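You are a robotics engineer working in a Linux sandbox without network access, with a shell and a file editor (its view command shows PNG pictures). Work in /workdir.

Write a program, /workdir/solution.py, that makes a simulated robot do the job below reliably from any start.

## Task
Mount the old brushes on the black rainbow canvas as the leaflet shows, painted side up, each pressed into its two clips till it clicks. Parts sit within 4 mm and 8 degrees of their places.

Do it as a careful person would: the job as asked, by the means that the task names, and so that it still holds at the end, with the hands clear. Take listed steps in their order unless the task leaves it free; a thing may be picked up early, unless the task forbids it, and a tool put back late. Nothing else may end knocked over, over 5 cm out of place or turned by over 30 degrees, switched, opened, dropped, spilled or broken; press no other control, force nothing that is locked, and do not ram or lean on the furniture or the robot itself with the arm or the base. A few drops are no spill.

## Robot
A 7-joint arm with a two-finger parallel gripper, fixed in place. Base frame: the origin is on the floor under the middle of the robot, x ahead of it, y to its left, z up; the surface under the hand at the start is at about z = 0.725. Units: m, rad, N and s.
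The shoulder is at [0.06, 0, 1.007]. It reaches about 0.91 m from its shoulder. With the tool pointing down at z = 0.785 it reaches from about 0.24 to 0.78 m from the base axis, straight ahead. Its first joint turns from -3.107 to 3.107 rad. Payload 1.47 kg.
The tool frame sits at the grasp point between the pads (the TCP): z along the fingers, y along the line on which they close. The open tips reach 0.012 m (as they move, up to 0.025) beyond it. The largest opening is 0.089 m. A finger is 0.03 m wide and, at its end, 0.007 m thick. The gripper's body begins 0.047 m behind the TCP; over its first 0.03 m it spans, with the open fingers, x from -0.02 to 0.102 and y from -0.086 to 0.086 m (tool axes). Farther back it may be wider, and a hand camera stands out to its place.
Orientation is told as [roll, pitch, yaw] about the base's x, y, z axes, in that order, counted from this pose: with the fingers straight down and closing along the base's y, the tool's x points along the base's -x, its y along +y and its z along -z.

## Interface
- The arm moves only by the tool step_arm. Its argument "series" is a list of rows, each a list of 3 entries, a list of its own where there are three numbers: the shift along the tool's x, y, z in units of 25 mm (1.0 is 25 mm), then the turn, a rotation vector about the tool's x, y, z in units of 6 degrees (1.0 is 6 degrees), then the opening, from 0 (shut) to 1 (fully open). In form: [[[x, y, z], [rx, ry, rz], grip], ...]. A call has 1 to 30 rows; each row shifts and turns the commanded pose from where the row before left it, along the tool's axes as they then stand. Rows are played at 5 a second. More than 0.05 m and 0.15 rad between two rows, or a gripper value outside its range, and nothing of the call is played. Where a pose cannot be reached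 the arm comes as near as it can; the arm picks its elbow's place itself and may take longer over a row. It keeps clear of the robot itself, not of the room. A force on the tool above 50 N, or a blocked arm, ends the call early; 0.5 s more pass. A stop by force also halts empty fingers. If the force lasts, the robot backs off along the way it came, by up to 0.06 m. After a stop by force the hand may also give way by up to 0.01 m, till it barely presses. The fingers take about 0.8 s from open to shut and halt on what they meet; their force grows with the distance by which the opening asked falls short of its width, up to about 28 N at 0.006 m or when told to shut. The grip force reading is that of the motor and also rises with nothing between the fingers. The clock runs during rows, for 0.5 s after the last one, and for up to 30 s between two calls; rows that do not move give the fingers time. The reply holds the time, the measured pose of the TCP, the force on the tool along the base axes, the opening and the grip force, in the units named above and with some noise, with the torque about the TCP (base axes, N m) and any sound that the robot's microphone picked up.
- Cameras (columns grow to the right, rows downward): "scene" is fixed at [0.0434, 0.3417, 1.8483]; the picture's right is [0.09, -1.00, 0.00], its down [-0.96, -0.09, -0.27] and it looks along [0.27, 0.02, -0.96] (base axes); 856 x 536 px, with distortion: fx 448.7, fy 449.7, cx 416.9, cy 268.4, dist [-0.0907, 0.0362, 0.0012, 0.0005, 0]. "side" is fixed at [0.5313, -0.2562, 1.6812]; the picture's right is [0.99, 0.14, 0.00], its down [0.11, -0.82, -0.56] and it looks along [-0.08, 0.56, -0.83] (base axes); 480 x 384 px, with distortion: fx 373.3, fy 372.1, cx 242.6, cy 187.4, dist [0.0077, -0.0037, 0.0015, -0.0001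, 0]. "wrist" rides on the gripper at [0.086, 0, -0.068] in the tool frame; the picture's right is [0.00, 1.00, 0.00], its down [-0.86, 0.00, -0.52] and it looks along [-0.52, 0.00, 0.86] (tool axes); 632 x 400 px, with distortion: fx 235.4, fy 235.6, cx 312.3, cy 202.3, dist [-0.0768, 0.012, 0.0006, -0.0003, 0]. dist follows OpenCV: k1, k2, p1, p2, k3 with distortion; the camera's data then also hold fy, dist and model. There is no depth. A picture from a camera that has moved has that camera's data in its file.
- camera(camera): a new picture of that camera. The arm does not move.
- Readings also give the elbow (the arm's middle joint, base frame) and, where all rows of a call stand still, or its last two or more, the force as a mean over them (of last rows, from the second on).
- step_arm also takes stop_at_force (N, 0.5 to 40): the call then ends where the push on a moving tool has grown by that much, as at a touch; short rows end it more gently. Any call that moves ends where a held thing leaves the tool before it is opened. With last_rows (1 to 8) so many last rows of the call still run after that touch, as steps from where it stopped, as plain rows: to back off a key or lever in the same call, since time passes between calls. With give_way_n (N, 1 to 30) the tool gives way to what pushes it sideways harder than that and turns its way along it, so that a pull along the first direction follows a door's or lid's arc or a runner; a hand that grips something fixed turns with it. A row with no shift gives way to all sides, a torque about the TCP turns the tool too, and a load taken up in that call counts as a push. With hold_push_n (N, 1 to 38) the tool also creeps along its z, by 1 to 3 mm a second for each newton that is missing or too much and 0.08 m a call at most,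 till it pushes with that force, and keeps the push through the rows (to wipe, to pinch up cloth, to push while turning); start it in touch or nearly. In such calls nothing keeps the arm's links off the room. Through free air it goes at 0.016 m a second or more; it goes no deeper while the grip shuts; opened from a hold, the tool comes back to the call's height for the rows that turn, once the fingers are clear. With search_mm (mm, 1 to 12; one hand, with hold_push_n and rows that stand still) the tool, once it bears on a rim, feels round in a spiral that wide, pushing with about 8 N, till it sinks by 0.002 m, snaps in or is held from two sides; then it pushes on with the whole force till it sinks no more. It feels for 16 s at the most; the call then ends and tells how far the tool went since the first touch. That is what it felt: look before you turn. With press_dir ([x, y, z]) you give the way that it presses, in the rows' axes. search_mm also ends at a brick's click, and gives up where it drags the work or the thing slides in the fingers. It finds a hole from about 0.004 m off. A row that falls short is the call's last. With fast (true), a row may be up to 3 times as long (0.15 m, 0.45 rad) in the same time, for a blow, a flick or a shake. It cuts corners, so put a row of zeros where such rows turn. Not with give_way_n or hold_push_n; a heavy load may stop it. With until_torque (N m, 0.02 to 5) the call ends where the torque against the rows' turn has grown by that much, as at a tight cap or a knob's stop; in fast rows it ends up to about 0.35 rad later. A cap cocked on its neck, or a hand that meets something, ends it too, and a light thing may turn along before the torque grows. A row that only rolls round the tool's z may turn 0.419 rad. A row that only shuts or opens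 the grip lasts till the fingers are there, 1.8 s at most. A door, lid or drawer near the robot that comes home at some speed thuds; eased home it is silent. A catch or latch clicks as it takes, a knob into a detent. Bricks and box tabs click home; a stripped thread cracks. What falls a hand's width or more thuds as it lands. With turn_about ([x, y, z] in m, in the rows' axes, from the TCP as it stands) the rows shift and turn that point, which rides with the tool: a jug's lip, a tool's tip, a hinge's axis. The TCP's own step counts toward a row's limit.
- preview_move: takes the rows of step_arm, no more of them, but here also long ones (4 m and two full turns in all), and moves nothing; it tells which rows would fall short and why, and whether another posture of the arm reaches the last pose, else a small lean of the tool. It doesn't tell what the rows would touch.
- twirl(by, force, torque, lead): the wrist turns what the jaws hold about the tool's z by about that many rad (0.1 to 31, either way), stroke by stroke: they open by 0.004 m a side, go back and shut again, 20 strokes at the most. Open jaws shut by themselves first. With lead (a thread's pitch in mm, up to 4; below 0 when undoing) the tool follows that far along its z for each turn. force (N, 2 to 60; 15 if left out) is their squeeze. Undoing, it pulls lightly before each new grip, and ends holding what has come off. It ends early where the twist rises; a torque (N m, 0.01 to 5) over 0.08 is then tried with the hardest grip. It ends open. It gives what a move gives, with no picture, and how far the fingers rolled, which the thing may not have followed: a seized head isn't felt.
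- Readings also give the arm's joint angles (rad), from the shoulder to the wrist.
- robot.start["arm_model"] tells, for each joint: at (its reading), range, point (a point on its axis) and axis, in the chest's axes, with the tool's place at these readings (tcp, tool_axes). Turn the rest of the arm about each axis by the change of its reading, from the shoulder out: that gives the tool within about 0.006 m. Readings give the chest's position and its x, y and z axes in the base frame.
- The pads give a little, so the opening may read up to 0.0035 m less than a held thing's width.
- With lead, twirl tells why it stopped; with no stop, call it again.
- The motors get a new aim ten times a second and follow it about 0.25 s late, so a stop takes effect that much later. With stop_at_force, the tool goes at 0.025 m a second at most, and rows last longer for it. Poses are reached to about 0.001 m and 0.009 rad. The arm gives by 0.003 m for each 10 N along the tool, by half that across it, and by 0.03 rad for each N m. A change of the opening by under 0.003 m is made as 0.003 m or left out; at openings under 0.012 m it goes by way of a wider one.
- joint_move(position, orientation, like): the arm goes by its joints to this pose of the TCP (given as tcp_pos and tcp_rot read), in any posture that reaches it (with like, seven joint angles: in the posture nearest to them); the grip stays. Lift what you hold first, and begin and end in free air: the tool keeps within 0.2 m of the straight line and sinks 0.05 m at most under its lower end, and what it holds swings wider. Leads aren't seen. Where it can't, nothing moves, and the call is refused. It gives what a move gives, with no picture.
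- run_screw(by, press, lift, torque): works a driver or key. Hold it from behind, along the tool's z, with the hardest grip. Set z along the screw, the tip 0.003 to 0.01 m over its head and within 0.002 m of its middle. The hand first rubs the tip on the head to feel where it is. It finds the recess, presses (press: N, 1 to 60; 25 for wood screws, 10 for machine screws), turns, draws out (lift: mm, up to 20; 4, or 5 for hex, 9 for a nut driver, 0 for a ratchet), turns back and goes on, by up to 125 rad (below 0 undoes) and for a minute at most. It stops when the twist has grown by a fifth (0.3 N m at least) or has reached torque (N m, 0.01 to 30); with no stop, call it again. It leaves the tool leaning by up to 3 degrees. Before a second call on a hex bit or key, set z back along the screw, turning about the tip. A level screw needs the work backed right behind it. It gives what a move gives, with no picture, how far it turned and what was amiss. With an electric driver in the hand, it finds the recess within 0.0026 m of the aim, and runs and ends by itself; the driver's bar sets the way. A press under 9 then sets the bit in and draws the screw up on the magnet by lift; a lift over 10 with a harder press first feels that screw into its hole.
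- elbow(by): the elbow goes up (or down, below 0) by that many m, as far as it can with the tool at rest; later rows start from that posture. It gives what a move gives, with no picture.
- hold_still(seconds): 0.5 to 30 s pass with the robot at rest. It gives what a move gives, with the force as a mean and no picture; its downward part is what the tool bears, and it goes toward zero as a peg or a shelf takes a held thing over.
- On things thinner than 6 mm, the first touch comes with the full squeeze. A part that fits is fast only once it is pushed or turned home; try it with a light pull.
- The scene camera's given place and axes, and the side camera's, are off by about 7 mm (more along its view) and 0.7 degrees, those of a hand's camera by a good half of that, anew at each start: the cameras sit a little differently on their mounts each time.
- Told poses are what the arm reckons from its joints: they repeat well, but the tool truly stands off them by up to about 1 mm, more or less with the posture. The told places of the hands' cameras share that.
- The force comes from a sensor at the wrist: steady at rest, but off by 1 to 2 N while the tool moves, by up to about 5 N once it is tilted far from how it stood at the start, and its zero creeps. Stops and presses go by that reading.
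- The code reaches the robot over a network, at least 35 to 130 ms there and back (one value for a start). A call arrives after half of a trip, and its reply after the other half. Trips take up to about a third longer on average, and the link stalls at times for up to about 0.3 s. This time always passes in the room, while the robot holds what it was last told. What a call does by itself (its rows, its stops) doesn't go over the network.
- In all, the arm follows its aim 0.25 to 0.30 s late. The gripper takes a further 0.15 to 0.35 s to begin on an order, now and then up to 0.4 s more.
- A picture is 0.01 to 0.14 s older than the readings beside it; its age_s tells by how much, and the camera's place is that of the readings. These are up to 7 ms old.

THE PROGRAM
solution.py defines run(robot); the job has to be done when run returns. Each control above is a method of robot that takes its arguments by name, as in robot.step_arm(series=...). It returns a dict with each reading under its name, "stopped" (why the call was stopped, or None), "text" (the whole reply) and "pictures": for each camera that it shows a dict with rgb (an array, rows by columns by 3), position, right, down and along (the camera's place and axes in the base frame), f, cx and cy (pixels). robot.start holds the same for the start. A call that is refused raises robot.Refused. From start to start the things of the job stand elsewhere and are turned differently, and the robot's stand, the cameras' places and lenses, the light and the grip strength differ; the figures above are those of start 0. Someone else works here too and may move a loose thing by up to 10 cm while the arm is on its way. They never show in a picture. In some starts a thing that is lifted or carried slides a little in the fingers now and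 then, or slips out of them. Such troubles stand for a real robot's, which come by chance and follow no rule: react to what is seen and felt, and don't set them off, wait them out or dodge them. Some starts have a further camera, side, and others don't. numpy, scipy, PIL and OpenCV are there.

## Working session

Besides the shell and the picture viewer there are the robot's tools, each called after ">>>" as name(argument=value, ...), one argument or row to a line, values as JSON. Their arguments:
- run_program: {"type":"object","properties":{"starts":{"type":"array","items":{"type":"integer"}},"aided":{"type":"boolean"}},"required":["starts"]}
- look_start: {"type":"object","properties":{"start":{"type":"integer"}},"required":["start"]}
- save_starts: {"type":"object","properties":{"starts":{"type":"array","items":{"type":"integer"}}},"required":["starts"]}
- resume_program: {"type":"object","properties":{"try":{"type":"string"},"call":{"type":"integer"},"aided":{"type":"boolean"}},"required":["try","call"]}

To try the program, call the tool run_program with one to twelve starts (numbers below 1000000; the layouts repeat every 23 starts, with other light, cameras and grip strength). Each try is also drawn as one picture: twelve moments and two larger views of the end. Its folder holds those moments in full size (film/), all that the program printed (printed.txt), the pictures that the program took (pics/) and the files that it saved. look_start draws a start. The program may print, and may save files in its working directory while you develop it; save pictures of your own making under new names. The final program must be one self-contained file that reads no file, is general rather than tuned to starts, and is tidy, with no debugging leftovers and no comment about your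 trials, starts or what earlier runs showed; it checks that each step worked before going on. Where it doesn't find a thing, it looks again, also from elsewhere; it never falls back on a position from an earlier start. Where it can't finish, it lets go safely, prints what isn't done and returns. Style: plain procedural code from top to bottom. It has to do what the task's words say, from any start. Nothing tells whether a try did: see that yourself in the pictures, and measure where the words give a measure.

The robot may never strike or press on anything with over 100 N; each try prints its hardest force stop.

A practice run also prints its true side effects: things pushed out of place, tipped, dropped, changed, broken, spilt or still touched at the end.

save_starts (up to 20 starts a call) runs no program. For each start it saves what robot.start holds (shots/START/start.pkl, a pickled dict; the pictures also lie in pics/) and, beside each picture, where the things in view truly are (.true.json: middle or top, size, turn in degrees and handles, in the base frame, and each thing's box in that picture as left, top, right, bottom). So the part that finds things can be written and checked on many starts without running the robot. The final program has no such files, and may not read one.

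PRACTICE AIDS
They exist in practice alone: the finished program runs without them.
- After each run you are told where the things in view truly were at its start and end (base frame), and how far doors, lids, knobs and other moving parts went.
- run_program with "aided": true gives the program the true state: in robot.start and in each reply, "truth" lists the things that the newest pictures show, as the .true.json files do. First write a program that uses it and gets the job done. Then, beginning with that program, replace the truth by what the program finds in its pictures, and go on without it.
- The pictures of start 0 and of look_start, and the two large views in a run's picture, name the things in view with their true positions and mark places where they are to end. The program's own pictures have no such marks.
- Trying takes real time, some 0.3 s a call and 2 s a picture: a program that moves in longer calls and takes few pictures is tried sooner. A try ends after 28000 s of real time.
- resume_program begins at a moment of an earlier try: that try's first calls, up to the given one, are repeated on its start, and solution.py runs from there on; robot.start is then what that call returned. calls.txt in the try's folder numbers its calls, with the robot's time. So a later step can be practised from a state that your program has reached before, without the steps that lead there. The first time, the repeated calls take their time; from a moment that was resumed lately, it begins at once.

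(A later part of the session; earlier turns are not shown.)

View /tmp/m1.png

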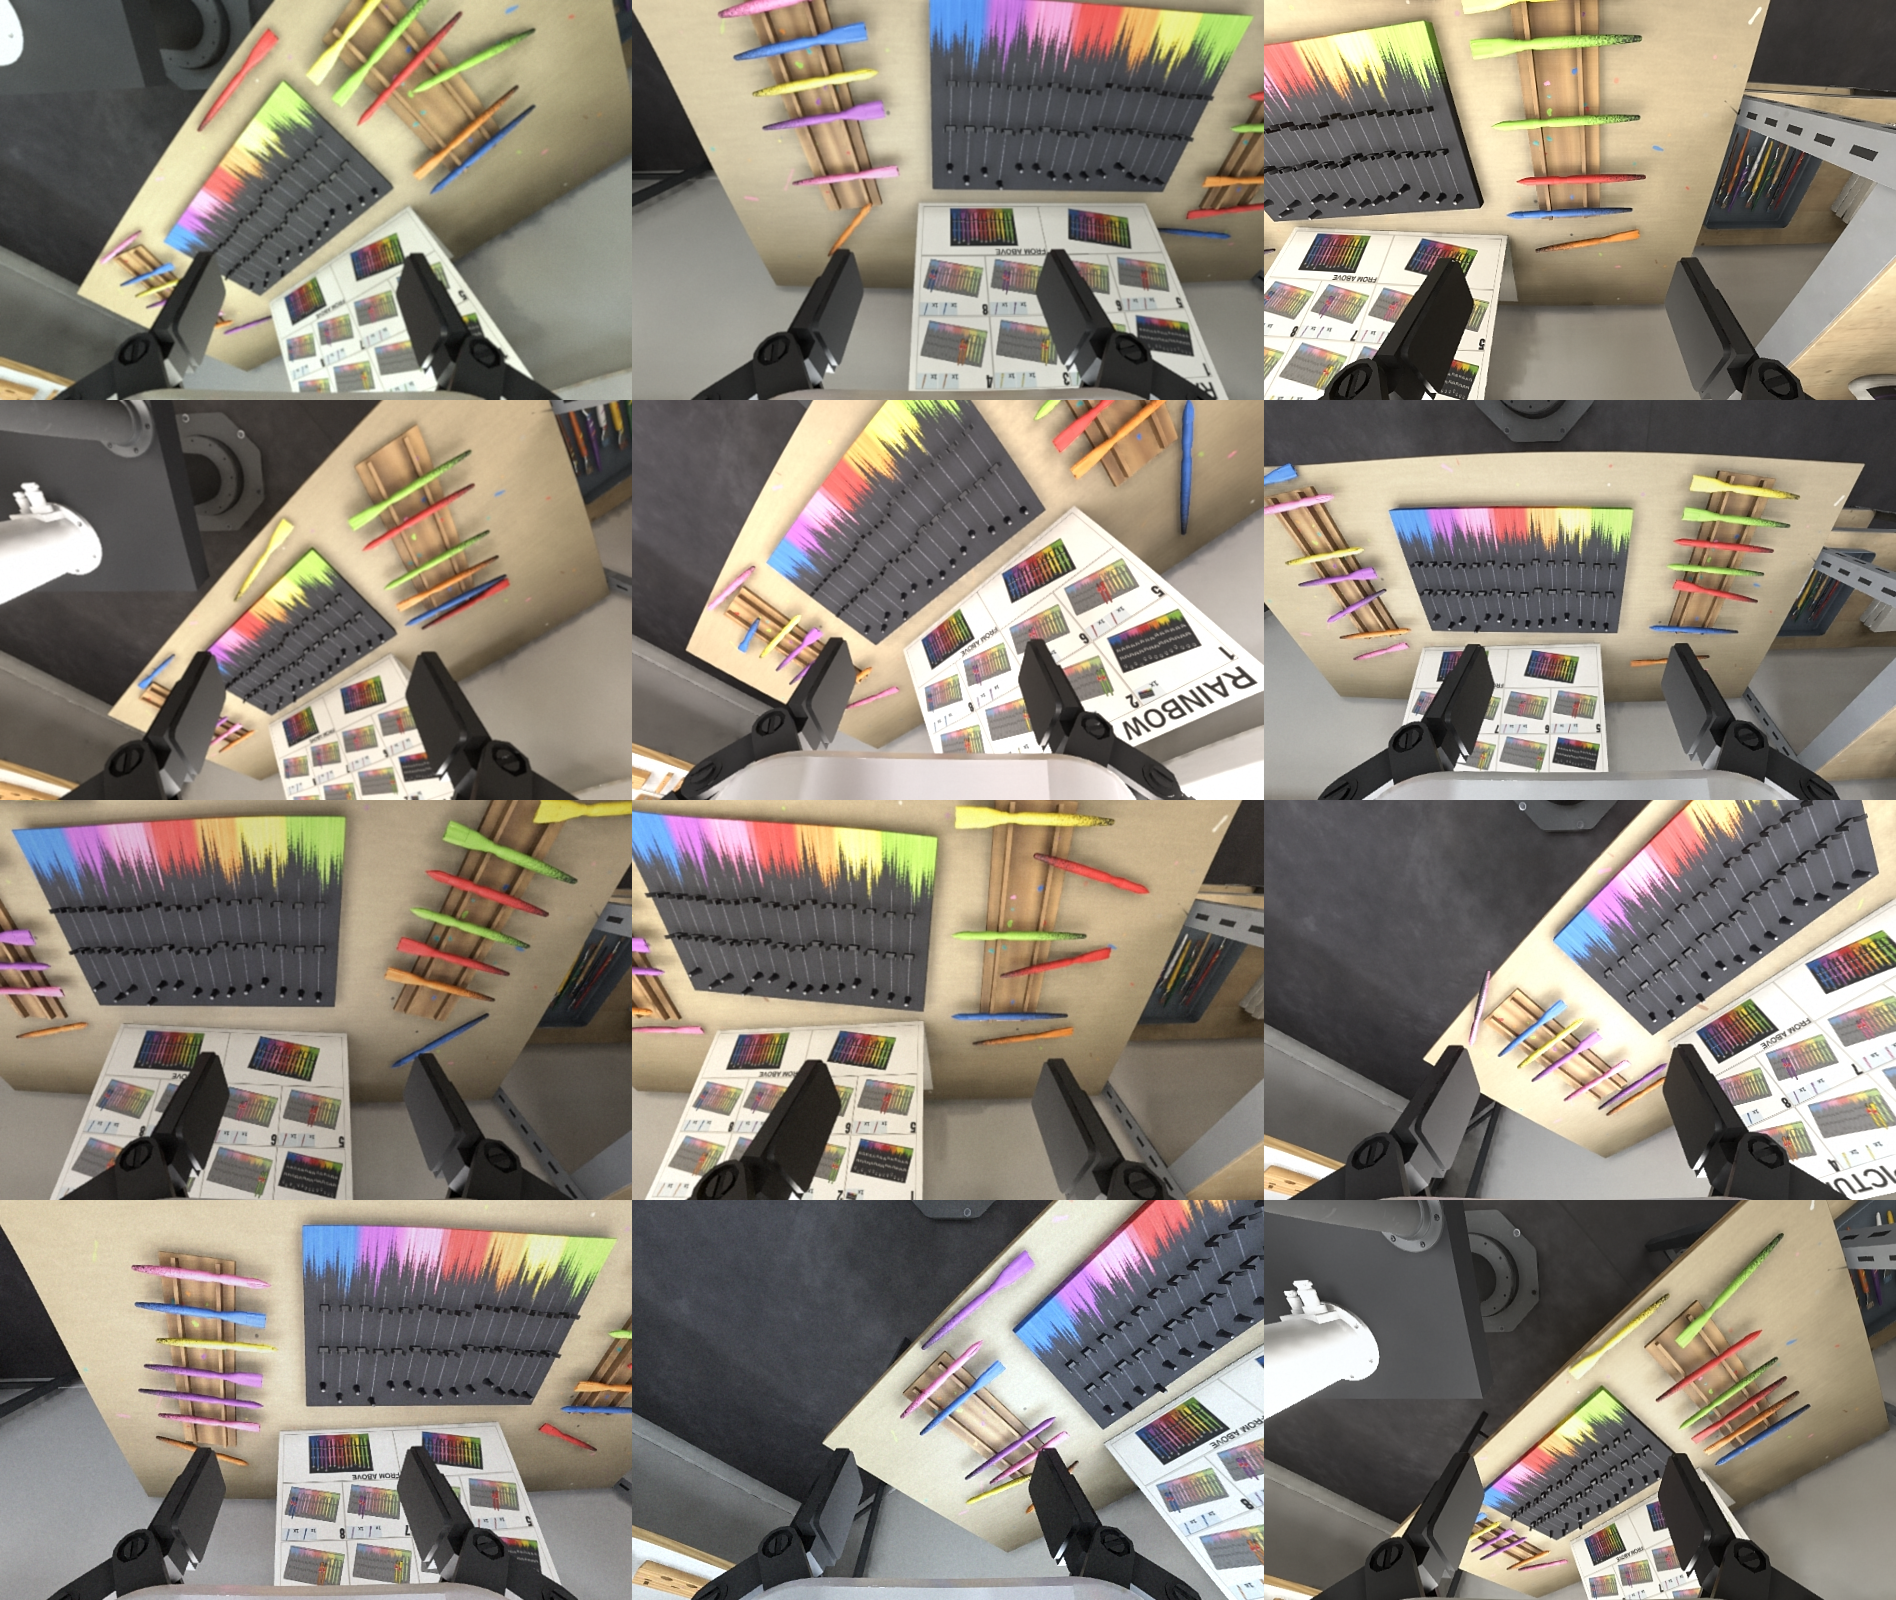

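```bash
cd /workdir; python3 -c "
import pickle, numpy as np
np.set_printoptions(precision=4,suppress=True)
from scipy.spatial.transform import Rotation as R
for s in range(12):
    d=pickle.load(open(f'shots/{s}/start.pkl','rb'))
    p=d['pictures']['wrist']
    Rt=R.from_euler('xyz',d['tcp_rot']).as_matrix()@np.diag([-1,1,-1])
    print(s,Rt.T@(p['position']-d['tcp_pos']),Rt.T@p['right'],Rt.T@p['along'],p['f'],p['fy'],p['cx'],p['cy'],p['dist'])
for s in range(12):
    d=pickle.load(open(f'shots/{s}/start.pkl','rb'))
    for c in ('scene','side'):
        p=d['pictures'][c]
        print(s,c,p['position'],p['along'],p['f'])
"
```

```text
0 [ 0.087   0.0006 -0.0671] [-0.0002  1.      0.0007] [-0.5169 -0.0008  0.856 ] 235.4 235.6 312.3 202.3 [-0.0768  0.012   0.0006 -0.0003  0.    ]
1 [ 0.0861 -0.0004 -0.0673] [-0.0005  1.     -0.0028] [-0.5181  0.0021  0.8553] 235.4 235.6 312.3 202.3 [-0.0768  0.012   0.0006 -0.0003  0.    ]
2 [ 0.0861  0.0003 -0.0668] [-0.0009  1.      0.0002] [-0.5154 -0.0006  0.857 ] 235.4 235.6 312.3 202.3 [-0.0768  0.012   0.0006 -0.0003  0.    ]
3 [ 0.0874  0.0004 -0.0672] [-0.0026  1.      0.0013] [-0.5179 -0.0024  0.8555] 235.4 235.6 312.3 202.3 [-0.0768  0.012   0.0006 -0.0003  0.    ]
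4 [ 0.086  -0.0001 -0.0672] [0.0003 1.     0.0002] [-0.5179 -0.0001  0.8554] 235.4 235.6 312.3 202.3 [-0.0768  0.012   0.0006 -0.0003  0.    ]
5 [ 0.0867  0.0009 -0.0674] [-0.0001  1.      0.0007] [-0.5171 -0.0005  0.8559] 235.4 235.6 312.3 202.3 [-0.0768  0.012   0.0006 -0.0003  0.    ]
6 [ 0.0874  0.     -0.067 ] [-0.0017  1.     -0.0007] [-0.5179 -0.0003  0.8555] 235.4 235.6 312.3 202.3 [-0.0768  0.012   0.0006 -0.0003  0.    ]
7 [ 0.0856  0.0001 -0.0669] [ 0.      1.     -0.0014] [-0.5166  0.0012  0.8562] 235.4 235.6 312.3 202.3 [-0.0768  0.012   0.0006 -0.0003  0.    ]
8 [ 0.0873  0.0005 -0.067 ] [ 0.0008  1.     -0.0021] [-0.5187  0.0021  0.855 ] 235.4 235.6 312.3 202.3 [-0.0768  0.012   0.0006 -0.0003  0.    ]
9 [ 0.0863  0.0006 -0.0668] [-0.0006  1.     -0.001 ] [-0.5166  0.0005  0.8562] 235.4 235.6 312.3 202.3 [-0.0768  0.012   0.0006 -0.0003  0.    ]
10 [ 0.0873  0.0003 -0.067 ] [-0.0014  1.      0.0004] [-0.5175 -0.001   0.8557] 235.4 235.6 312.3 202.3 [-0.0768  0.012   0.0006 -0.0003  0.    ]
11 [ 0.0865 -0.0005 -0.0671] [-0.      1.     -0.0003] [-0.517   0.0003  0.856 ] 235.4 235.6 312.3 202.3 [-0.0768  0.012   0.0006 -0.0003  0.    ]
0 scene [0.0434 0.3417 1.8483] [ 0.2668  0.0237 -0.9635] 448.7
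0 side [ 0.5313 -0.2562  1.6812] [-0.0759  0.5568 -0.8272] 373.3
1 scene [ 0.4676 -0.1534  1.8888] [-0.0312  0.0894 -0.9955] 430.5
1 side [-0.1041 -0.7066  1.4667] [ 0.5226  0.5406 -0.6593] 409.8
2 scene [ 0.1336 -0.3767  1.8678] [ 0.3211  0.2124 -0.9229] 535.1
2 side [-0.3451 -0.9485  1.7225] [ 0.5767  0.5354 -0.6171] 523.4
3 scene [0.1867 0.4504 1.9025] [ 0.022 -0.116 -0.993] 439.1
3 side [ 0.6457 -0.4393  1.4826] [-0.2416  0.7178 -0.653 ] 416.4
4 scene [0.16   0.0538 1.8805] [ 0.2073  0.1587 -0.9653] 535.4
4 side [-0.355   0.6179  1.4759] [ 0.6986 -0.2361 -0.6755] 424.8
5 scene [ 0.152  -0.0798  1.9025] [ 0.2718  0.1407 -0.952 ] 509.9
5 side [ 0.2065 -0.7247  1.5939] [ 0.2835  0.5868 -0.7585] 338.1
6 scene [ 0.5914 -0.0834  2.2654] [-0.1855  0.0149 -0.9825] 671.8
6 side [-0.0104  0.5997  1.5935] [ 0.4072 -0.5092 -0.7582] 350.4
7 scene [0.5635 0.213  2.2454] [-0.0729 -0.0914 -0.9931] 610.4
7 side [ 0.1901 -0.7845  1.4475] [ 0.2659  0.7281 -0.6318] 396.8
8 scene [ 0.2792 -0.097   1.8996] [ 0.0689  0.2779 -0.9581] 560.9
8 side [-0.4049  0.4937  1.5618] [ 0.7283 -0.1299 -0.6728] 458.7
9 scene [ 0.1458 -0.2204  1.9117] [ 0.2369  0.1514 -0.9597] 622.0
9 side [0.0814 0.481  1.7002] [ 0.3497 -0.443  -0.8255] 349.4
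10 scene [0.1381 0.1533 1.8837] [ 0.1066  0.1362 -0.9849] 569.5
10 side [ 1.0181 -0.053   1.6011] [-0.5446  0.2573 -0.7983] 333.3
11 scene [0.5156 0.2784 1.8907] [-0.1223  0.0572 -0.9908] 447.0
11 side [ 0.631  -0.4069  1.5137] [-0.2234  0.6657 -0.7119] 360.3
```

>>> save_starts(
  starts=[12,13,14,15,16,17,18,19,20,21,22],
)

```text
shots/12: start.pkl, pics/000_scene.true.json, pics/000_wrist.true.json, pics/000_side.true.json
shots/13: start.pkl, pics/000_scene.true.json, pics/000_wrist.true.json, pics/000_side.true.json
shots/14: start.pkl, pics/000_scene.true.json, pics/000_wrist.true.json, pics/000_side.true.json
shots/15: start.pkl, pics/000_scene.true.json, pics/000_wrist.true.json, pics/000_side.true.json
shots/16: start.pkl, pics/000_scene.true.json, pics/000_wrist.true.json, pics/000_side.true.json
shots/17: start.pkl, pics/000_scene.true.json, pics/000_wrist.true.json, pics/000_side.true.json
shots/18: start.pkl, pics/000_scene.true.json, pics/000_wrist.true.json, pics/000_side.true.json
shots/19: start.pkl, pics/000_scene.true.json, pics/000_wrist.true.json, pics/000_side.true.json
shots/20: start.pkl, pics/000_scene.true.json, pics/000_wrist.true.json, pics/000_side.true.json
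shots/21: start.pkl, pics/000_scene.true.json, pics/000_wrist.true.json, pics/000_side.true.json
shots/22: start.pkl, pics/000_scene.true.json, pics/000_wrist.true.json, pics/000_side.true.json
```

```bash
cd /workdir; cat > truth.py <<'EOF'
import json,glob,numpy as np
def things(s):
    seen={}
    for f in sorted(glob.glob(f'/workdir/shots/{s}/pics/*.true.json')):
        for t in json.load(open(f))['things']:
            seen[t['name']+str(t['centre'])]=t
    return list(seen.values())
EOF
python3 -c "
from truth import *
for s in range(23):
    T=things(s)
    c=[t for t in T if 'canvas' in t['name']][0]
    B=[t for t in T if t['name'].endswith('brush')]
    r=[np.hypot(*t['centre'][:2]) for t in B]
    print(s,c['centre'],c['yaw'],len(B),'r %.2f %.2f'%(min(r),max(r)),'tilts',[t['tilt'] for t in B if t['tilt']>2],[ (t['name'],t['centre'],t['yaw']) for t in T if not t['name'].endswith('brush') and t is not c])
"
python3 -c "import matplotlib; print(matplotlib.__version__)"; pip list 2>/dev/null
```

```text
0 [0.394, 0.379, 0.744] -42.0 14 r 0.38 0.82 tilts [9, 45] [('brush rest', [0.171, 0.631, 0.735], -39.0)]
1 [0.439, -0.074, 0.744] -91.0 14 r 0.28 0.79 tilts [7, 14] [('brush rest', [0.448, -0.438, 0.735], -83.0)]
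2 [0.445, -0.113, 0.744] -86.0 14 r 0.26 0.84 tilts [] [('brush rest', [0.423, 0.236, 0.735], -87.0)]
3 [0.318, 0.376, 0.744] -45.0 14 r 0.36 0.77 tilts [] [('brush rest', [0.066, 0.623, 0.735], -56.0)]
4 [0.431, 0.256, 0.744] -47.0 14 r 0.46 0.87 tilts [11, 13] [('brush picture leaflet', [0.599, 0.463, 0.858], -44.0)]
5 [0.491, 0.041, 0.744] -91.0 14 r 0.48 0.81 tilts [3] [('brush rest', [0.47, 0.417, 0.735], -94.0)]
6 [0.435, -0.115, 0.744] -90.0 14 r 0.41 0.78 tilts [8, 11] [('brush rest', [0.43, 0.276, 0.735], -104.0)]
7 [0.423, 0.035, 0.744] -97.0 14 r 0.42 0.76 tilts [13, 10, 7, 13] [('brush rest', [0.44, 0.37, 0.735], -90.0)]
8 [0.397, 0.232, 0.744] -45.0 14 r 0.40 0.84 tilts [135] [('brush rest', [0.686, 0.002, 0.735], -48.0)]
9 [0.435, -0.115, 0.744] -90.0 14 r 0.37 0.86 tilts [29, 12] [('brush rest', [0.494, -0.482, 0.735], -99.0)]
10 [0.39, 0.297, 0.744] -42.0 14 r 0.42 0.83 tilts [8] [('brush rest', [0.634, 0.051, 0.735], -44.0)]
11 [0.379, 0.373, 0.744] -44.0 14 r 0.44 0.84 tilts [7, 3, 8] [('brush rest', [0.148, 0.635, 0.735], -43.0)]
12 [0.432, 0.263, 0.744] -47.0 14 r 0.49 0.85 tilts [14] [('brush rest', [0.187, 0.566, 0.735], -56.0)]
13 [0.412, 0.39, 0.744] -43.0 14 r 0.38 0.84 tilts [] [('brush rest', [0.665, 0.128, 0.735], -32.0)]
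14 [0.491, -0.015, 0.744] -90.0 14 r 0.31 0.80 tilts [9, 8, 8, 3] [('brush rest', [0.51, 0.36, 0.735], -105.0)]
15 [0.37, 0.338, 0.744] -46.0 14 r 0.48 0.81 tilts [4] [('brush rest', [0.093, 0.586, 0.735], -39.0)]
16 [0.43, 0.249, 0.744] -44.0 14 r 0.45 0.85 tilts [88, 10] [('brush rest', [0.204, 0.547, 0.735], -36.0)]
17 [0.455, 0.038, 0.744] -90.0 14 r 0.32 0.81 tilts [9, 3] [('brush picture leaflet', [0.71, 0.057, 0.858], -91.0)]
18 [0.443, 0.133, 0.744] -87.0 14 r 0.26 0.86 tilts [9, 12, 4, 23, 3] [('brush rest', [0.459, -0.216, 0.735], -93.0)]
19 [0.533, 0.029, 0.744] -89.0 14 r 0.39 0.85 tilts [9] [('brush picture leaflet', [0.821, 0.032, 0.858], -90.0)]
20 [0.45, -0.112, 0.744] -90.0 14 r 0.39 0.78 tilts [8, 180] [('brush rest', [0.423, 0.265, 0.735], -93.0)]
21 [0.443, 0.043, 0.744] -89.0 14 r 0.41 0.78 tilts [9, 7, 3] [('brush rest', [0.44, 0.384, 0.735], -86.0)]
22 [0.435, 0.035, 0.744] -90.0 14 r 0.42 0.75 tilts [13, 9] [('brush picture leaflet', [0.719, 0.035, 0.858], -90.0)]Traceback (most recent call last):
  File "<string>", line 1, in <module>
    import matplotlib; print(matplotlib.__version__)
    ^^^^^^^^^^^^^^^^^
ModuleNotFoundError: No module named 'matplotlib'
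```

```bash
cd /workdir; python3 -c "
from truth import *
for s in range(23):
    T=things(s)
    for t in T:
        if t['name'].endswith('brush') and t['tilt']>4: print(s,t['name'],t['centre'],t['yaw'],t['tilt'],t['foot_top_z'])
"
cat > plotlay.py <<'EOF'
from truth import *
import cv2
W=np.full((4*420,6*320+0,3),255,np.uint8)
for s in range(23):
    im=np.full((420,320,3),255,np.uint8)
    def P(x,y): return (int(160-(y-0.1)*220),int(300-x*220))
    for t in things(s):
        a=np.radians(t['yaw']);c=np.array(t['centre'][:2]);ex=np.array([np.cos(a),np.sin(a)]);ey=np.array([-ex[1],ex[0]])
        pts=[P(*(c+ex*i*t['size'][0]/2+ey*j*t['size'][1]/2)) for i,j in((-1,-1),(1,-1),(1,1),(-1,1))]
        cv2.polylines(im,[np.array(pts)],True,(0,0,255) if t['tilt']>4 else (0,0,0),1)
        if t['name'].endswith('brush'): cv2.circle(im,P(*(c+ey*t['size'][1]/2)),2,(255,0,0),-1)
    cv2.circle(im,P(0,0),4,(0,0,0),-1);cv2.circle(im,P(0,0),int(.78*220),(0,160,0),1);cv2.circle(im,P(0,0),int(.24*220),(0,160,0),1)
    cv2.putText(im,str(s),(5,20),0,.7,(0,0,0))
    W[(s//6)*420:(s//6+1)*420,(s%6)*320:(s%6+1)*320]=im
cv2.imwrite('/tmp/m1.png',W)
EOF
python3 plotlay.py
```

```text
0 pointed green brush [0.127, 0.689, 0.742] 27.0 9 [0.722, 0.762]
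0 pointed pink brush [0.491, 0.024, 0.731] 35.0 45 [0.723, 0.74]
1 pointed orange brush [0.657, -0.441, 0.74] -130.0 7 [0.722, 0.758]
1 flat red brush [0.597, 0.312, 0.749] 18.0 14 [0.721, 0.776]
4 flat yellow brush [0.062, 0.451, 0.745] 44.0 11 [0.722, 0.768]
4 flat blue brush [0.64, -0.082, 0.746] 44.0 13 [0.72, 0.772]
6 flat yellow brush [0.287, 0.394, 0.74] 4.0 8 [0.721, 0.759]
6 pointed pink brush [0.286, -0.513, 0.744] -16.0 11 [0.721, 0.767]
7 pointed orange brush [0.561, -0.351, 0.748] -176.0 13 [0.722, 0.775]
7 flat red brush [0.485, 0.433, 0.743] -172.0 10 [0.72, 0.766]
7 pointed red brush [0.36, 0.461, 0.74] 168.0 7 [0.722, 0.758]
7 pointed pink brush [0.283, -0.314, 0.748] 14.0 13 [0.722, 0.774]
8 pointed pink brush [0.581, -0.147, 0.731] -113.0 135 [0.723, 0.74]
9 flat yellow brush [0.264, 0.266, 0.731] 177.0 29 [0.721, 0.742]
9 pointed red brush [0.474, 0.288, 0.747] 0.0 12 [0.722, 0.772]
10 pointed yellow brush [0.786, 0.083, 0.74] 45.0 8 [0.722, 0.758]
11 flat green brush [-0.011, 0.59, 0.74] 50.0 7 [0.722, 0.758]
11 pointed pink brush [0.555, -0.019, 0.741] -150.0 8 [0.722, 0.76]
12 pointed orange brush [0.835, 0.139, 0.74] 88.0 14 [0.722, 0.759]
14 pointed yellow brush [0.449, -0.421, 0.742] -5.0 9 [0.722, 0.763]
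14 pointed orange brush [0.619, -0.423, 0.742] 175.0 8 [0.722, 0.762]
14 pointed red brush [0.474, 0.457, 0.741] -16.0 8 [0.722, 0.76]
16 pointed blue brush [0.334, 0.708, 0.735] -123.0 88 [0.722, 0.749]
16 flat blue brush [0.659, -0.088, 0.743] -141.0 10 [0.722, 0.764]
17 flat red brush [0.529, 0.441, 0.742] 7.0 9 [0.722, 0.762]
18 flat green brush [0.399, 0.518, 0.743] 11.0 9 [0.722, 0.765]
18 flat yellow brush [0.305, 0.489, 0.747] 15.0 12 [0.722, 0.772]
18 flat pink brush [0.648, -0.283, 0.739] -122.0 23 [0.719, 0.759]
19 flat yellow brush [0.395, 0.49, 0.743] 11.0 9 [0.722, 0.763]
20 pointed green brush [0.429, 0.341, 0.742] 3.0 8 [0.722, 0.762]
20 pointed pink brush [0.314, -0.518, 0.731] 8.0 180 [0.725, 0.737]
21 pointed yellow brush [0.392, -0.381, 0.742] 175.0 9 [0.722, 0.761]
21 flat red brush [0.502, 0.482, 0.739] 6.0 7 [0.722, 0.756]
22 flat green brush [0.339, 0.438, 0.747] -162.0 13 [0.72, 0.774]
22 pointed orange brush [0.586, -0.223, 0.743] 3.0 9 [0.722, 0.764]
```

View /tmp/m1.png

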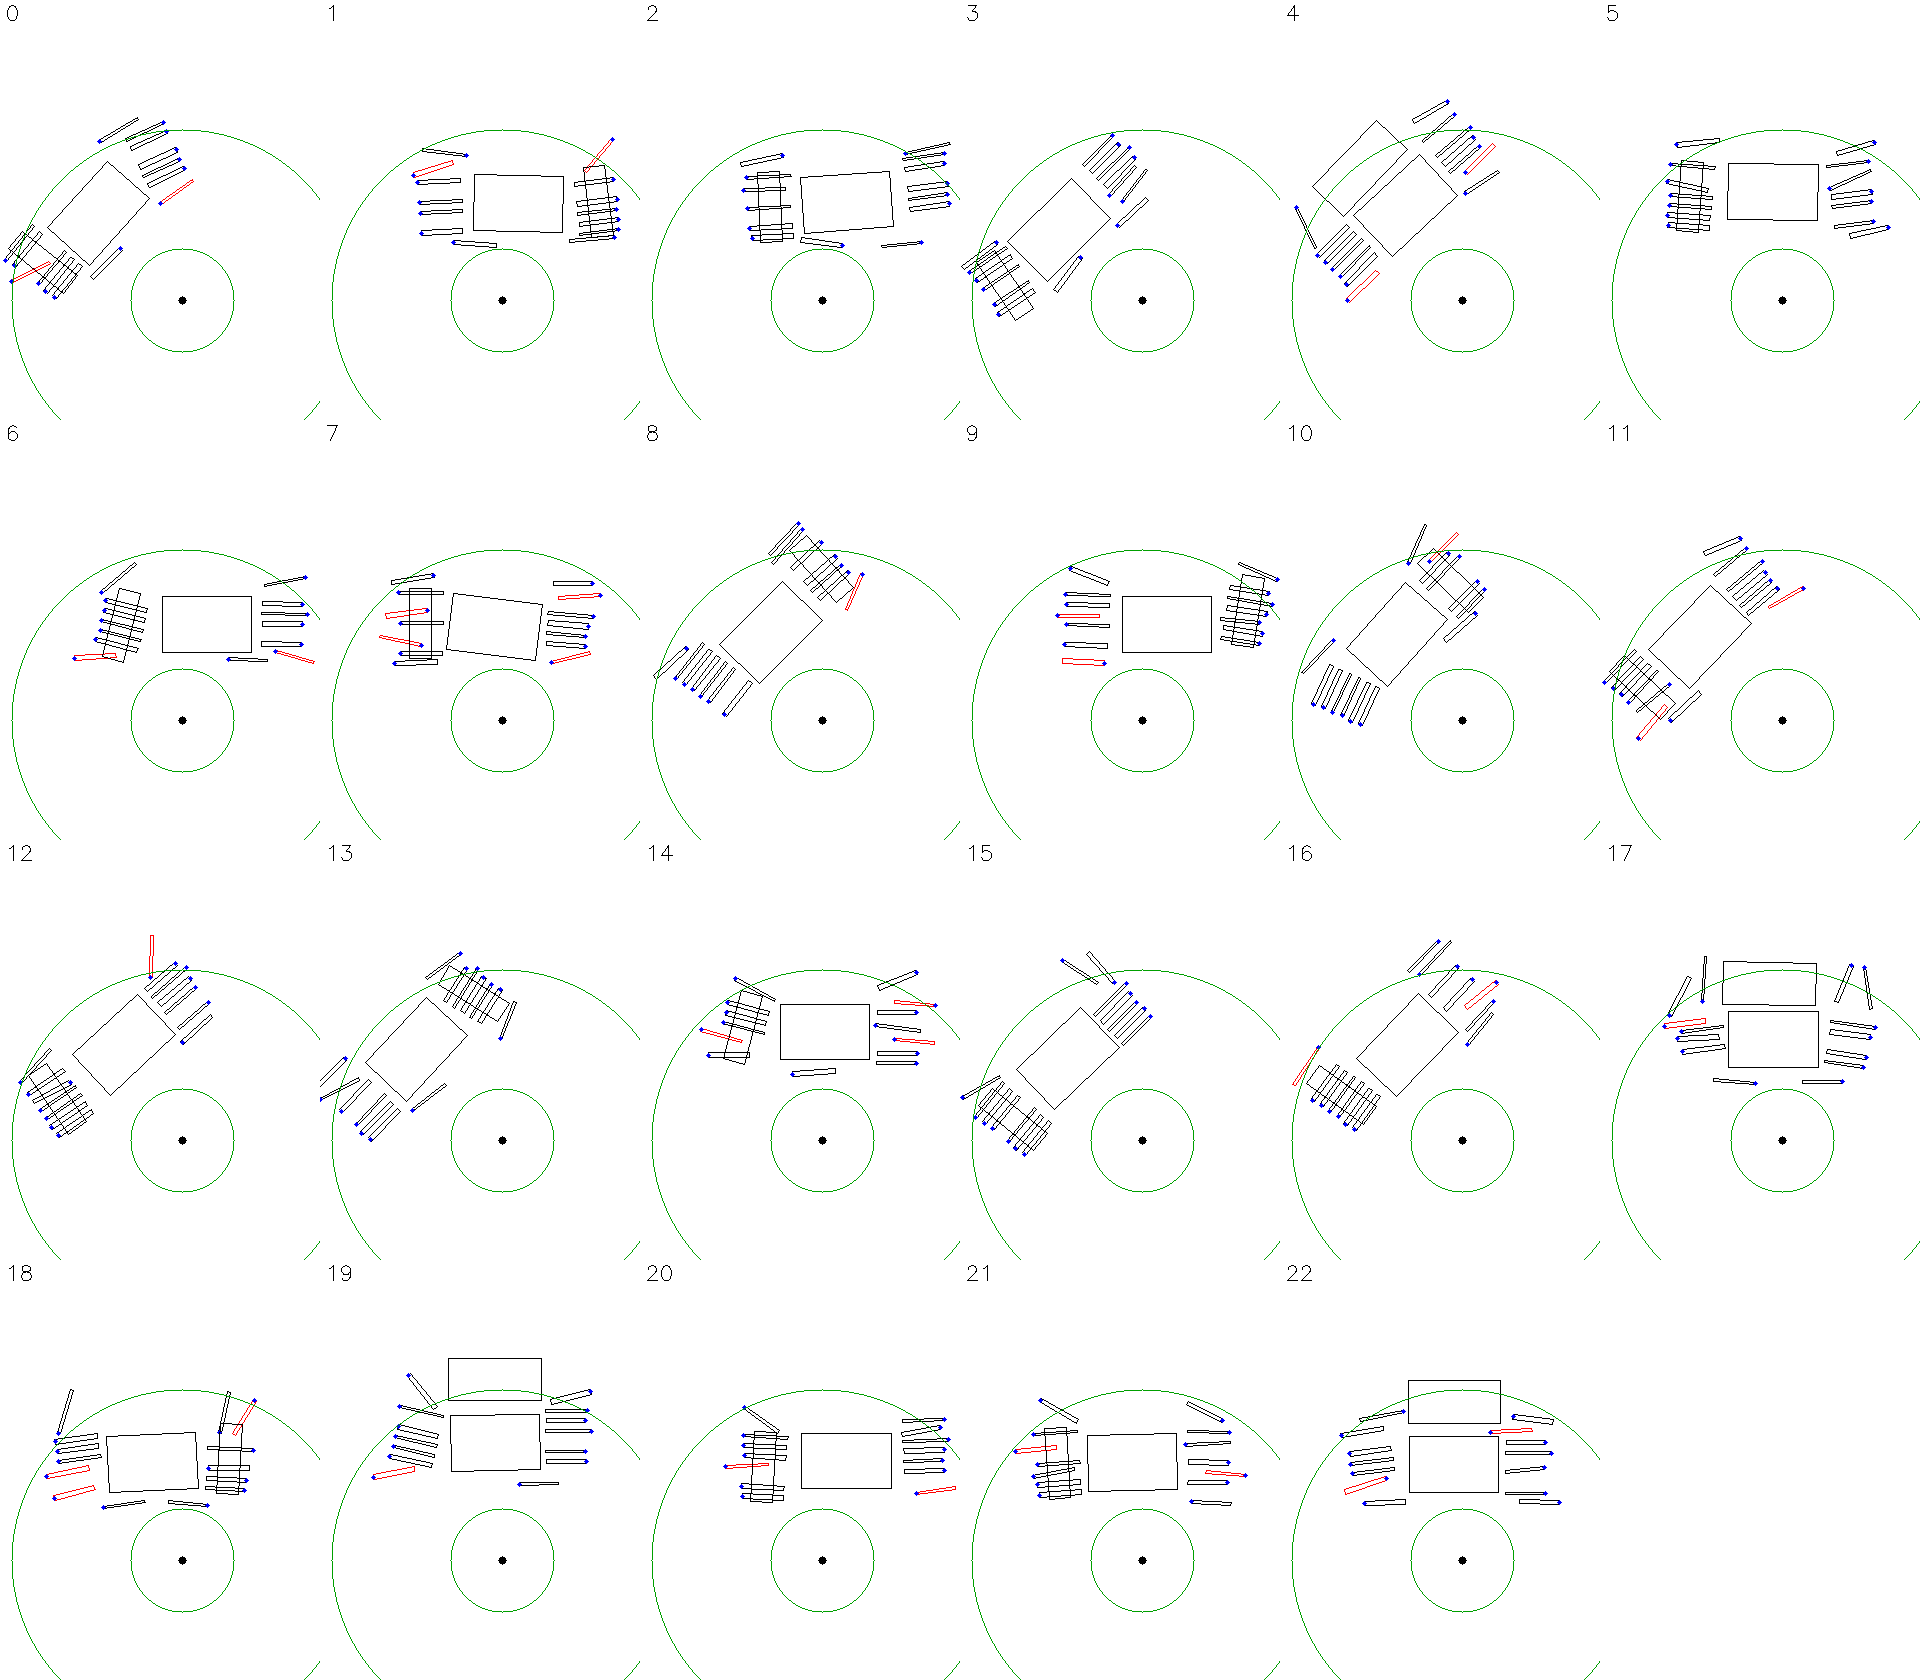

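```bash
cd /workdir; cat > lib0.py <<'EOF'
import numpy as np, cv2, pickle
from scipy.spatial.transform import Rotation as Rot
np.set_printoptions(precision=4,suppress=True,linewidth=200)
R0=np.diag([-1.,1,-1])
def pose(r): return np.array(r['tcp_pos']), Rot.from_euler('xyz',r['tcp_rot']).as_matrix()@R0
def RR(roll=0,pitch=0,yaw=0): return Rot.from_euler('xyz',[roll,pitch,yaw],degrees=True).as_matrix()@R0
def rows_to(p0,Ra,p1,Rb,grip,step=0.04,turn=0.14):
    rv=Rot.from_matrix(Ra.T@Rb).as_rotvec()
    n=max(1,int(np.ceil(max(np.linalg.norm(p1-p0)/step,np.linalg.norm(rv)/turn))))
    rows=[];R=Ra
    for i in range(n):
        rows.append([list(map(float,R.T@(p1-p0)/n/0.025)),list(map(float,rv/n/np.radians(6))),float(grip)])
        R=R@Rot.from_rotvec(rv/n).as_matrix()
    return rows
class A:
    def __init__(s,robot):
        s.robot=robot;s.r=robot.start;s.grip=1.;s.log=[]
    def go(s,p,R,grip=None,step=0.04,**kw):
        if grip is not None: s.grip=grip
        p0,Ra=pose(s.r)
        rows=rows_to(p0,Ra,np.array(p,float),R,s.grip,step)
        for i in range(0,len(rows),30):
            s.r=s.robot.step_arm(series=rows[i:i+30],**kw)
            if s.r['stopped']: break
        q,Q=pose(s.r)
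        print('go',np.array(p),'err',(q-p)*1000,np.degrees(Rot.from_matrix(Q@R.T).as_rotvec()),s.r['stopped'],s.r['ft_force'],s.r['gripper_width'],s.r['joint angles'],list(s.r.get('pictures',{})))
        return s.r
    def snap(s,name,cam='wrist'):
        r=s.robot.camera(camera=cam)
        s.log.append((name,cam,r,s.r))
        return r
    def save(s): pickle.dump(s.log,open('log.pkl','wb'))
EOF
cat > ex1.py <<'EOF'
def look(a,cam,R,name):
    p=np.array(cam)-R@np.array([.086,0,-.068])
    a.go(p,R); r=a.snap(name); return r
def run(robot):
    a=A(robot)
    r=look(a,[0.45,0.035,1.10],RR(0,-10,0),'a')
    print(a.r['text']); print(r['text']); print(r.keys())
    for y in (0.15,0.035,-0.08):
        look(a,[0.54,y,1.06],RR(0,-5,0),'b')
    for y in (-0.08,0.035,0.15):
        look(a,[0.52,y,0.96],RR(0,-5,0),'c')
    for y in (0.15,0.035,-0.08):
        look(a,[0.38,y,0.88],RR(0,0,0),'d')
    look(a,[0.40,0.035,1.0],RR(0,25,0),'e')
    look(a,[0.40,0.38,1.0],RR(0,25,0),'e')
    look(a,[0.40,0.38,0.88],RR(0,0,0),'e')
    a.save()
EOF
cat lib0.py ex1.py > solution.py
```

```text
(no output)
```

>>> run_program(
  starts=[22],
  aided=true,
)

```text
start 22: the program ran to its end; ended at 22 s after 26 calls; force stops 0; side effects: none; picture: runs/003_start22/film.png
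truly, at the start (base frame, m): black rainbow canvas middle [0.435, 0.035, 0.744], turned -90.0 degrees; flat green brush middle [0.339, 0.438, 0.747], turned -162.0 degrees; pointed green brush middle [0.448, 0.409, 0.749], turned 7.0 degrees; flat yellow brush middle [0.26, 0.349, 0.731], turned 2.0 degrees; pointed yellow brush middle [0.409, -0.286, 0.749], turned -174.0 degrees; pointed orange brush middle [0.586, -0.223, 0.743], turned 3.0 degrees; flat orange brush middle [0.582, 0.453, 0.749], turned 9.0 degrees; flat red brush middle [0.494, 0.416, 0.749], turned 7.0 degrees; pointed red brush middle [0.403, 0.402, 0.749], turned 7.0 degrees; flat pink brush middle [0.532, -0.292, 0.749], turned 180.0 degrees; pointed pink brush middle [0.302, -0.288, 0.749], turned 180.0 degrees; pointed purple brush middle [0.486, -0.302, 0.749], turned 180.0 degrees; flat purple brush middle [0.639, -0.323, 0.731], turned -8.0 degrees; pointed blue brush middle [0.655, 0.364, 0.731], turned -169.0 degrees; flat blue brush middle [0.263, -0.352, 0.731], turned 178.0 degrees; brush picture leaflet middle [0.719, 0.035, 0.858], turned -90.0 degrees
truly, at the end (base frame, m): black rainbow canvas middle [0.435, 0.035, 0.744], turned -90.0 degrees; flat green brush middle [0.339, 0.438, 0.747], turned -162.0 degrees; pointed green brush middle [0.448, 0.409, 0.749], turned 7.0 degrees; flat yellow brush middle [0.26, 0.349, 0.731], turned 2.0 degrees; pointed yellow brush middle [0.409, -0.286, 0.749], turned -174.0 degrees; pointed orange brush middle [0.586, -0.223, 0.743], turned 3.0 degrees; flat orange brush middle [0.582, 0.453, 0.749], turned 9.0 degrees; flat red brush middle [0.494, 0.416, 0.749], turned 7.0 degrees; pointed red brush middle [0.403, 0.402, 0.749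], turned 7.0 degrees; flat pink brush middle [0.532, -0.292, 0.749], turned 180.0 degrees; pointed pink brush middle [0.302, -0.288, 0.749], turned 180.0 degrees; pointed purple brush middle [0.486, -0.302, 0.749], turned 180.0 degrees; flat purple brush middle [0.639, -0.323, 0.731], turned -8.0 degrees; pointed blue brush middle [0.655, 0.364, 0.731], turned -169.0 degrees; flat blue brush middle [0.263, -0.352, 0.731], turned 178.0 degrees; brush rest middle [0.448, 0.414, 0.735], turned -83.0 degrees
 [0.2, -0.2, -0.1] 0.0889 [-1.627, -0.853, 1.21, 1.908, 0.871, 1.457, 2.594] []
t: 1.4
tcp_pos: [0.5461, 0.0358, 1.048]
tcp_rot: [-0.002, -0.171, 0.0]
ft_force: [0.2, -0.2, -0.1]
moment: [0.02, 0.03, 0.01]
gripper_width: 0.0889
grip_force: 0.1
joint angles: [-1.627, -0.853, 1.21, 1.908, 0.871, 1.457, 2.594]
elbow: [0.1211, 0.206, 1.2139]
joints allow a turn about the tool's z of: [0.524, -6.109]
chest position: [0.0, 0.0001, 1.0069]
chest axes: [[1.0, 0.0, 0.0], [0.0, 1.0, 0.0], [0.0, 0.0, 1.0]]
taken
dict_keys(['stopped', 'text', 'taken', 'truth', 'pictures'])
go [0.6316 0.15   0.9998] err [-0.0993 -0.5     1.4458] [ 0.1141 -0.0993  0.0101] None [0.0, 0.2, -0.6] 0.0889 [-1.93, -0.925, 1.595, 1.482, 0.951, 1.52, 2.869] []
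go [0.6316 0.035  0.9998] err [ 0.1007  0.2    -0.3542] [ 0.2855 -0.099   0.1398] None [-0.2, 0.7, -0.3] 0.0889 [-2.054, -0.878, 1.58, 1.578, 0.925, 1.484, 2.655] []
go [ 0.6316 -0.08    0.9998] err [ 0.3007  0.9    -0.1542] [-0.1142  0.0152  0.1046] None [0.6, 0.1, 0.0] 0.0889 [-2.279, -0.852, 1.62, 1.555, 0.906, 1.475, 2.471] []
go [ 0.6116 -0.08    0.8998] err [ 0.2007 -0.7     0.7458] [-0.1142  0.0152  0.1046] None [0.1, 0.2, -0.4] 0.0889 [-2.199, -0.929, 1.688, 1.81, 1.019, 1.272, 2.368] []
go [0.6116 0.035  0.8998] err [ 1.0007 -0.1     0.1458] [-0.0005 -0.2139 -0.2865] None [-0.2, 0.2, 0.0] 0.0889 [-1.965, -0.955, 1.658, 1.829, 1.033, 1.274, 2.576] []
go [0.6116 0.15   0.8998] err [-0.3993 -0.4    -0.8542] [-0.1149 -0.2135 -0.4113] None [0.2, 0.0, -0.2] 0.0889 [-1.817, -1.0, 1.676, 1.751, 1.047, 1.302, 2.8] []
go [0.466 0.15  0.812] err [-0.8 -1.3  1.4] [0.2859 0.2299 0.2859] None [0.1, -0.3, -0.5] 0.0889 [-1.4, -1.0, 1.625, 2.278, 1.147, 1.182, 2.704] []
go [0.466 0.035 0.812] err [0.8 0.3 0.5] [0.1146 0.0003 0.2865] None [0.4, 0.2, 0.1] 0.0889 [-1.583, -0.963, 1.593, 2.367, 1.133, 1.138, 2.433] []
go [ 0.466 -0.08   0.812] err [-1.2  0.8 -0.7] [-0.4008  0.1154 -0.2288] None [0.3, 0.1, -0.3] 0.0889 [-1.878, -0.935, 1.614, 2.354, 1.107, 1.107, 2.182] []
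go [0.4492 0.035  0.902 ] err [-0.4044 -0.3     1.2741] [-0.3642 -0.1902 -0.0603] None [-0.4, 0.3, -0.4] 0.0889 [-1.833, -0.906, 1.569, 1.953, 0.707, 1.707, 2.585] []
go [0.4492 0.38   0.902 ] err [ -0.6044 -48.1      2.0741] [0.1553 0.0963 0.4429] None [0.0, 0.3, -0.3] 0.0889 [-1.745, -1.515, 1.223, 1.44, 1.525, 2.358, 3.06] []
go [0.486 0.38  0.812] err [-32.  -41.2  76.6] [ 0.0013 21.0857  0.8747] None [0.1, 0.1, -0.6] 0.0889 [-1.719, -1.609, 1.162, 1.496, 1.616, 2.342, 3.06] []
```

```bash
cd /workdir; ls runs/003_start22 runs/003_start22/pics; cat runs/003_start22/calls.txt | head -30; python3 -c "
from PIL import Image
import glob
fs=sorted(glob.glob('runs/003_start22/pics/*wrist.png'))
print(fs)
ims=[Image.open(f).rotate(180) for f in fs[-13:]]
W=Image.new('RGB',(632*3,400*4))
for k,i in enumerate(ims[:12]): W.paste(i,((k%3)*632,(k//3)*400))
W.save('/tmp/m1.png')
"
```

```text
runs/003_start22:
calls.txt
film
film.png
log.pkl
pics
printed.txt
solution.py

runs/003_start22/pics:
000_scene.json
000_scene.png
000_side.json
000_side.png
000_wrist.json
000_wrist.png
002_wrist.json
002_wrist.png
004_wrist.json
004_wrist.png
006_wrist.json
006_wrist.png
009_wrist.json
009_wrist.png
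011_wrist.json
011_wrist.png
013_wrist.json
013_wrist.png
015_wrist.json
015_wrist.png
018_wrist.json
018_wrist.png
020_wrist.json
020_wrist.png
022_wrist.json
022_wrist.png
024_wrist.json
024_wrist.png
027_wrist.json
027_wrist.png
029_wrist.json
029_wrist.png
1 1.4 s step_arm
2 1.5 s camera
3 3.6 s step_arm
4 3.7 s camera
5 4.9 s step_arm
6 4.9 s camera
7 6.9 s step_arm
8 7.0 s camera
9 8.9 s step_arm
10 9.0 s camera
11 10.3 s step_arm
12 10.4 s camera
13 11.6 s step_arm
14 11.6 s camera
15 13.2 s step_arm
16 13.2 s camera
17 14.4 s step_arm
18 14.5 s camera
19 16.4 s step_arm
20 16.5 s camera
21 17.9 s step_arm
22 17.9 s camera
23 21.0 s step_arm
24 21.1 s camera
25 21.9 s step_arm
26 21.9 s camera
['runs/003_start22/pics/000_wrist.png', 'runs/003_start22/pics/002_wrist.png', 'runs/003_start22/pics/004_wrist.png', 'runs/003_start22/pics/006_wrist.png', 'runs/003_start22/pics/009_wrist.png', 'runs/003_start22/pics/011_wrist.png', 'runs/003_start22/pics/013_wrist.png', 'runs/003_start22/pics/015_wrist.png', 'runs/003_start22/pics/018_wrist.png', 'runs/003_start22/pics/020_wrist.png', 'runs/003_start22/pics/022_wrist.png', 'runs/003_start22/pics/024_wrist.png', 'runs/003_start22/pics/027_wrist.png', 'runs/003_start22/pics/029_wrist.png']
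```

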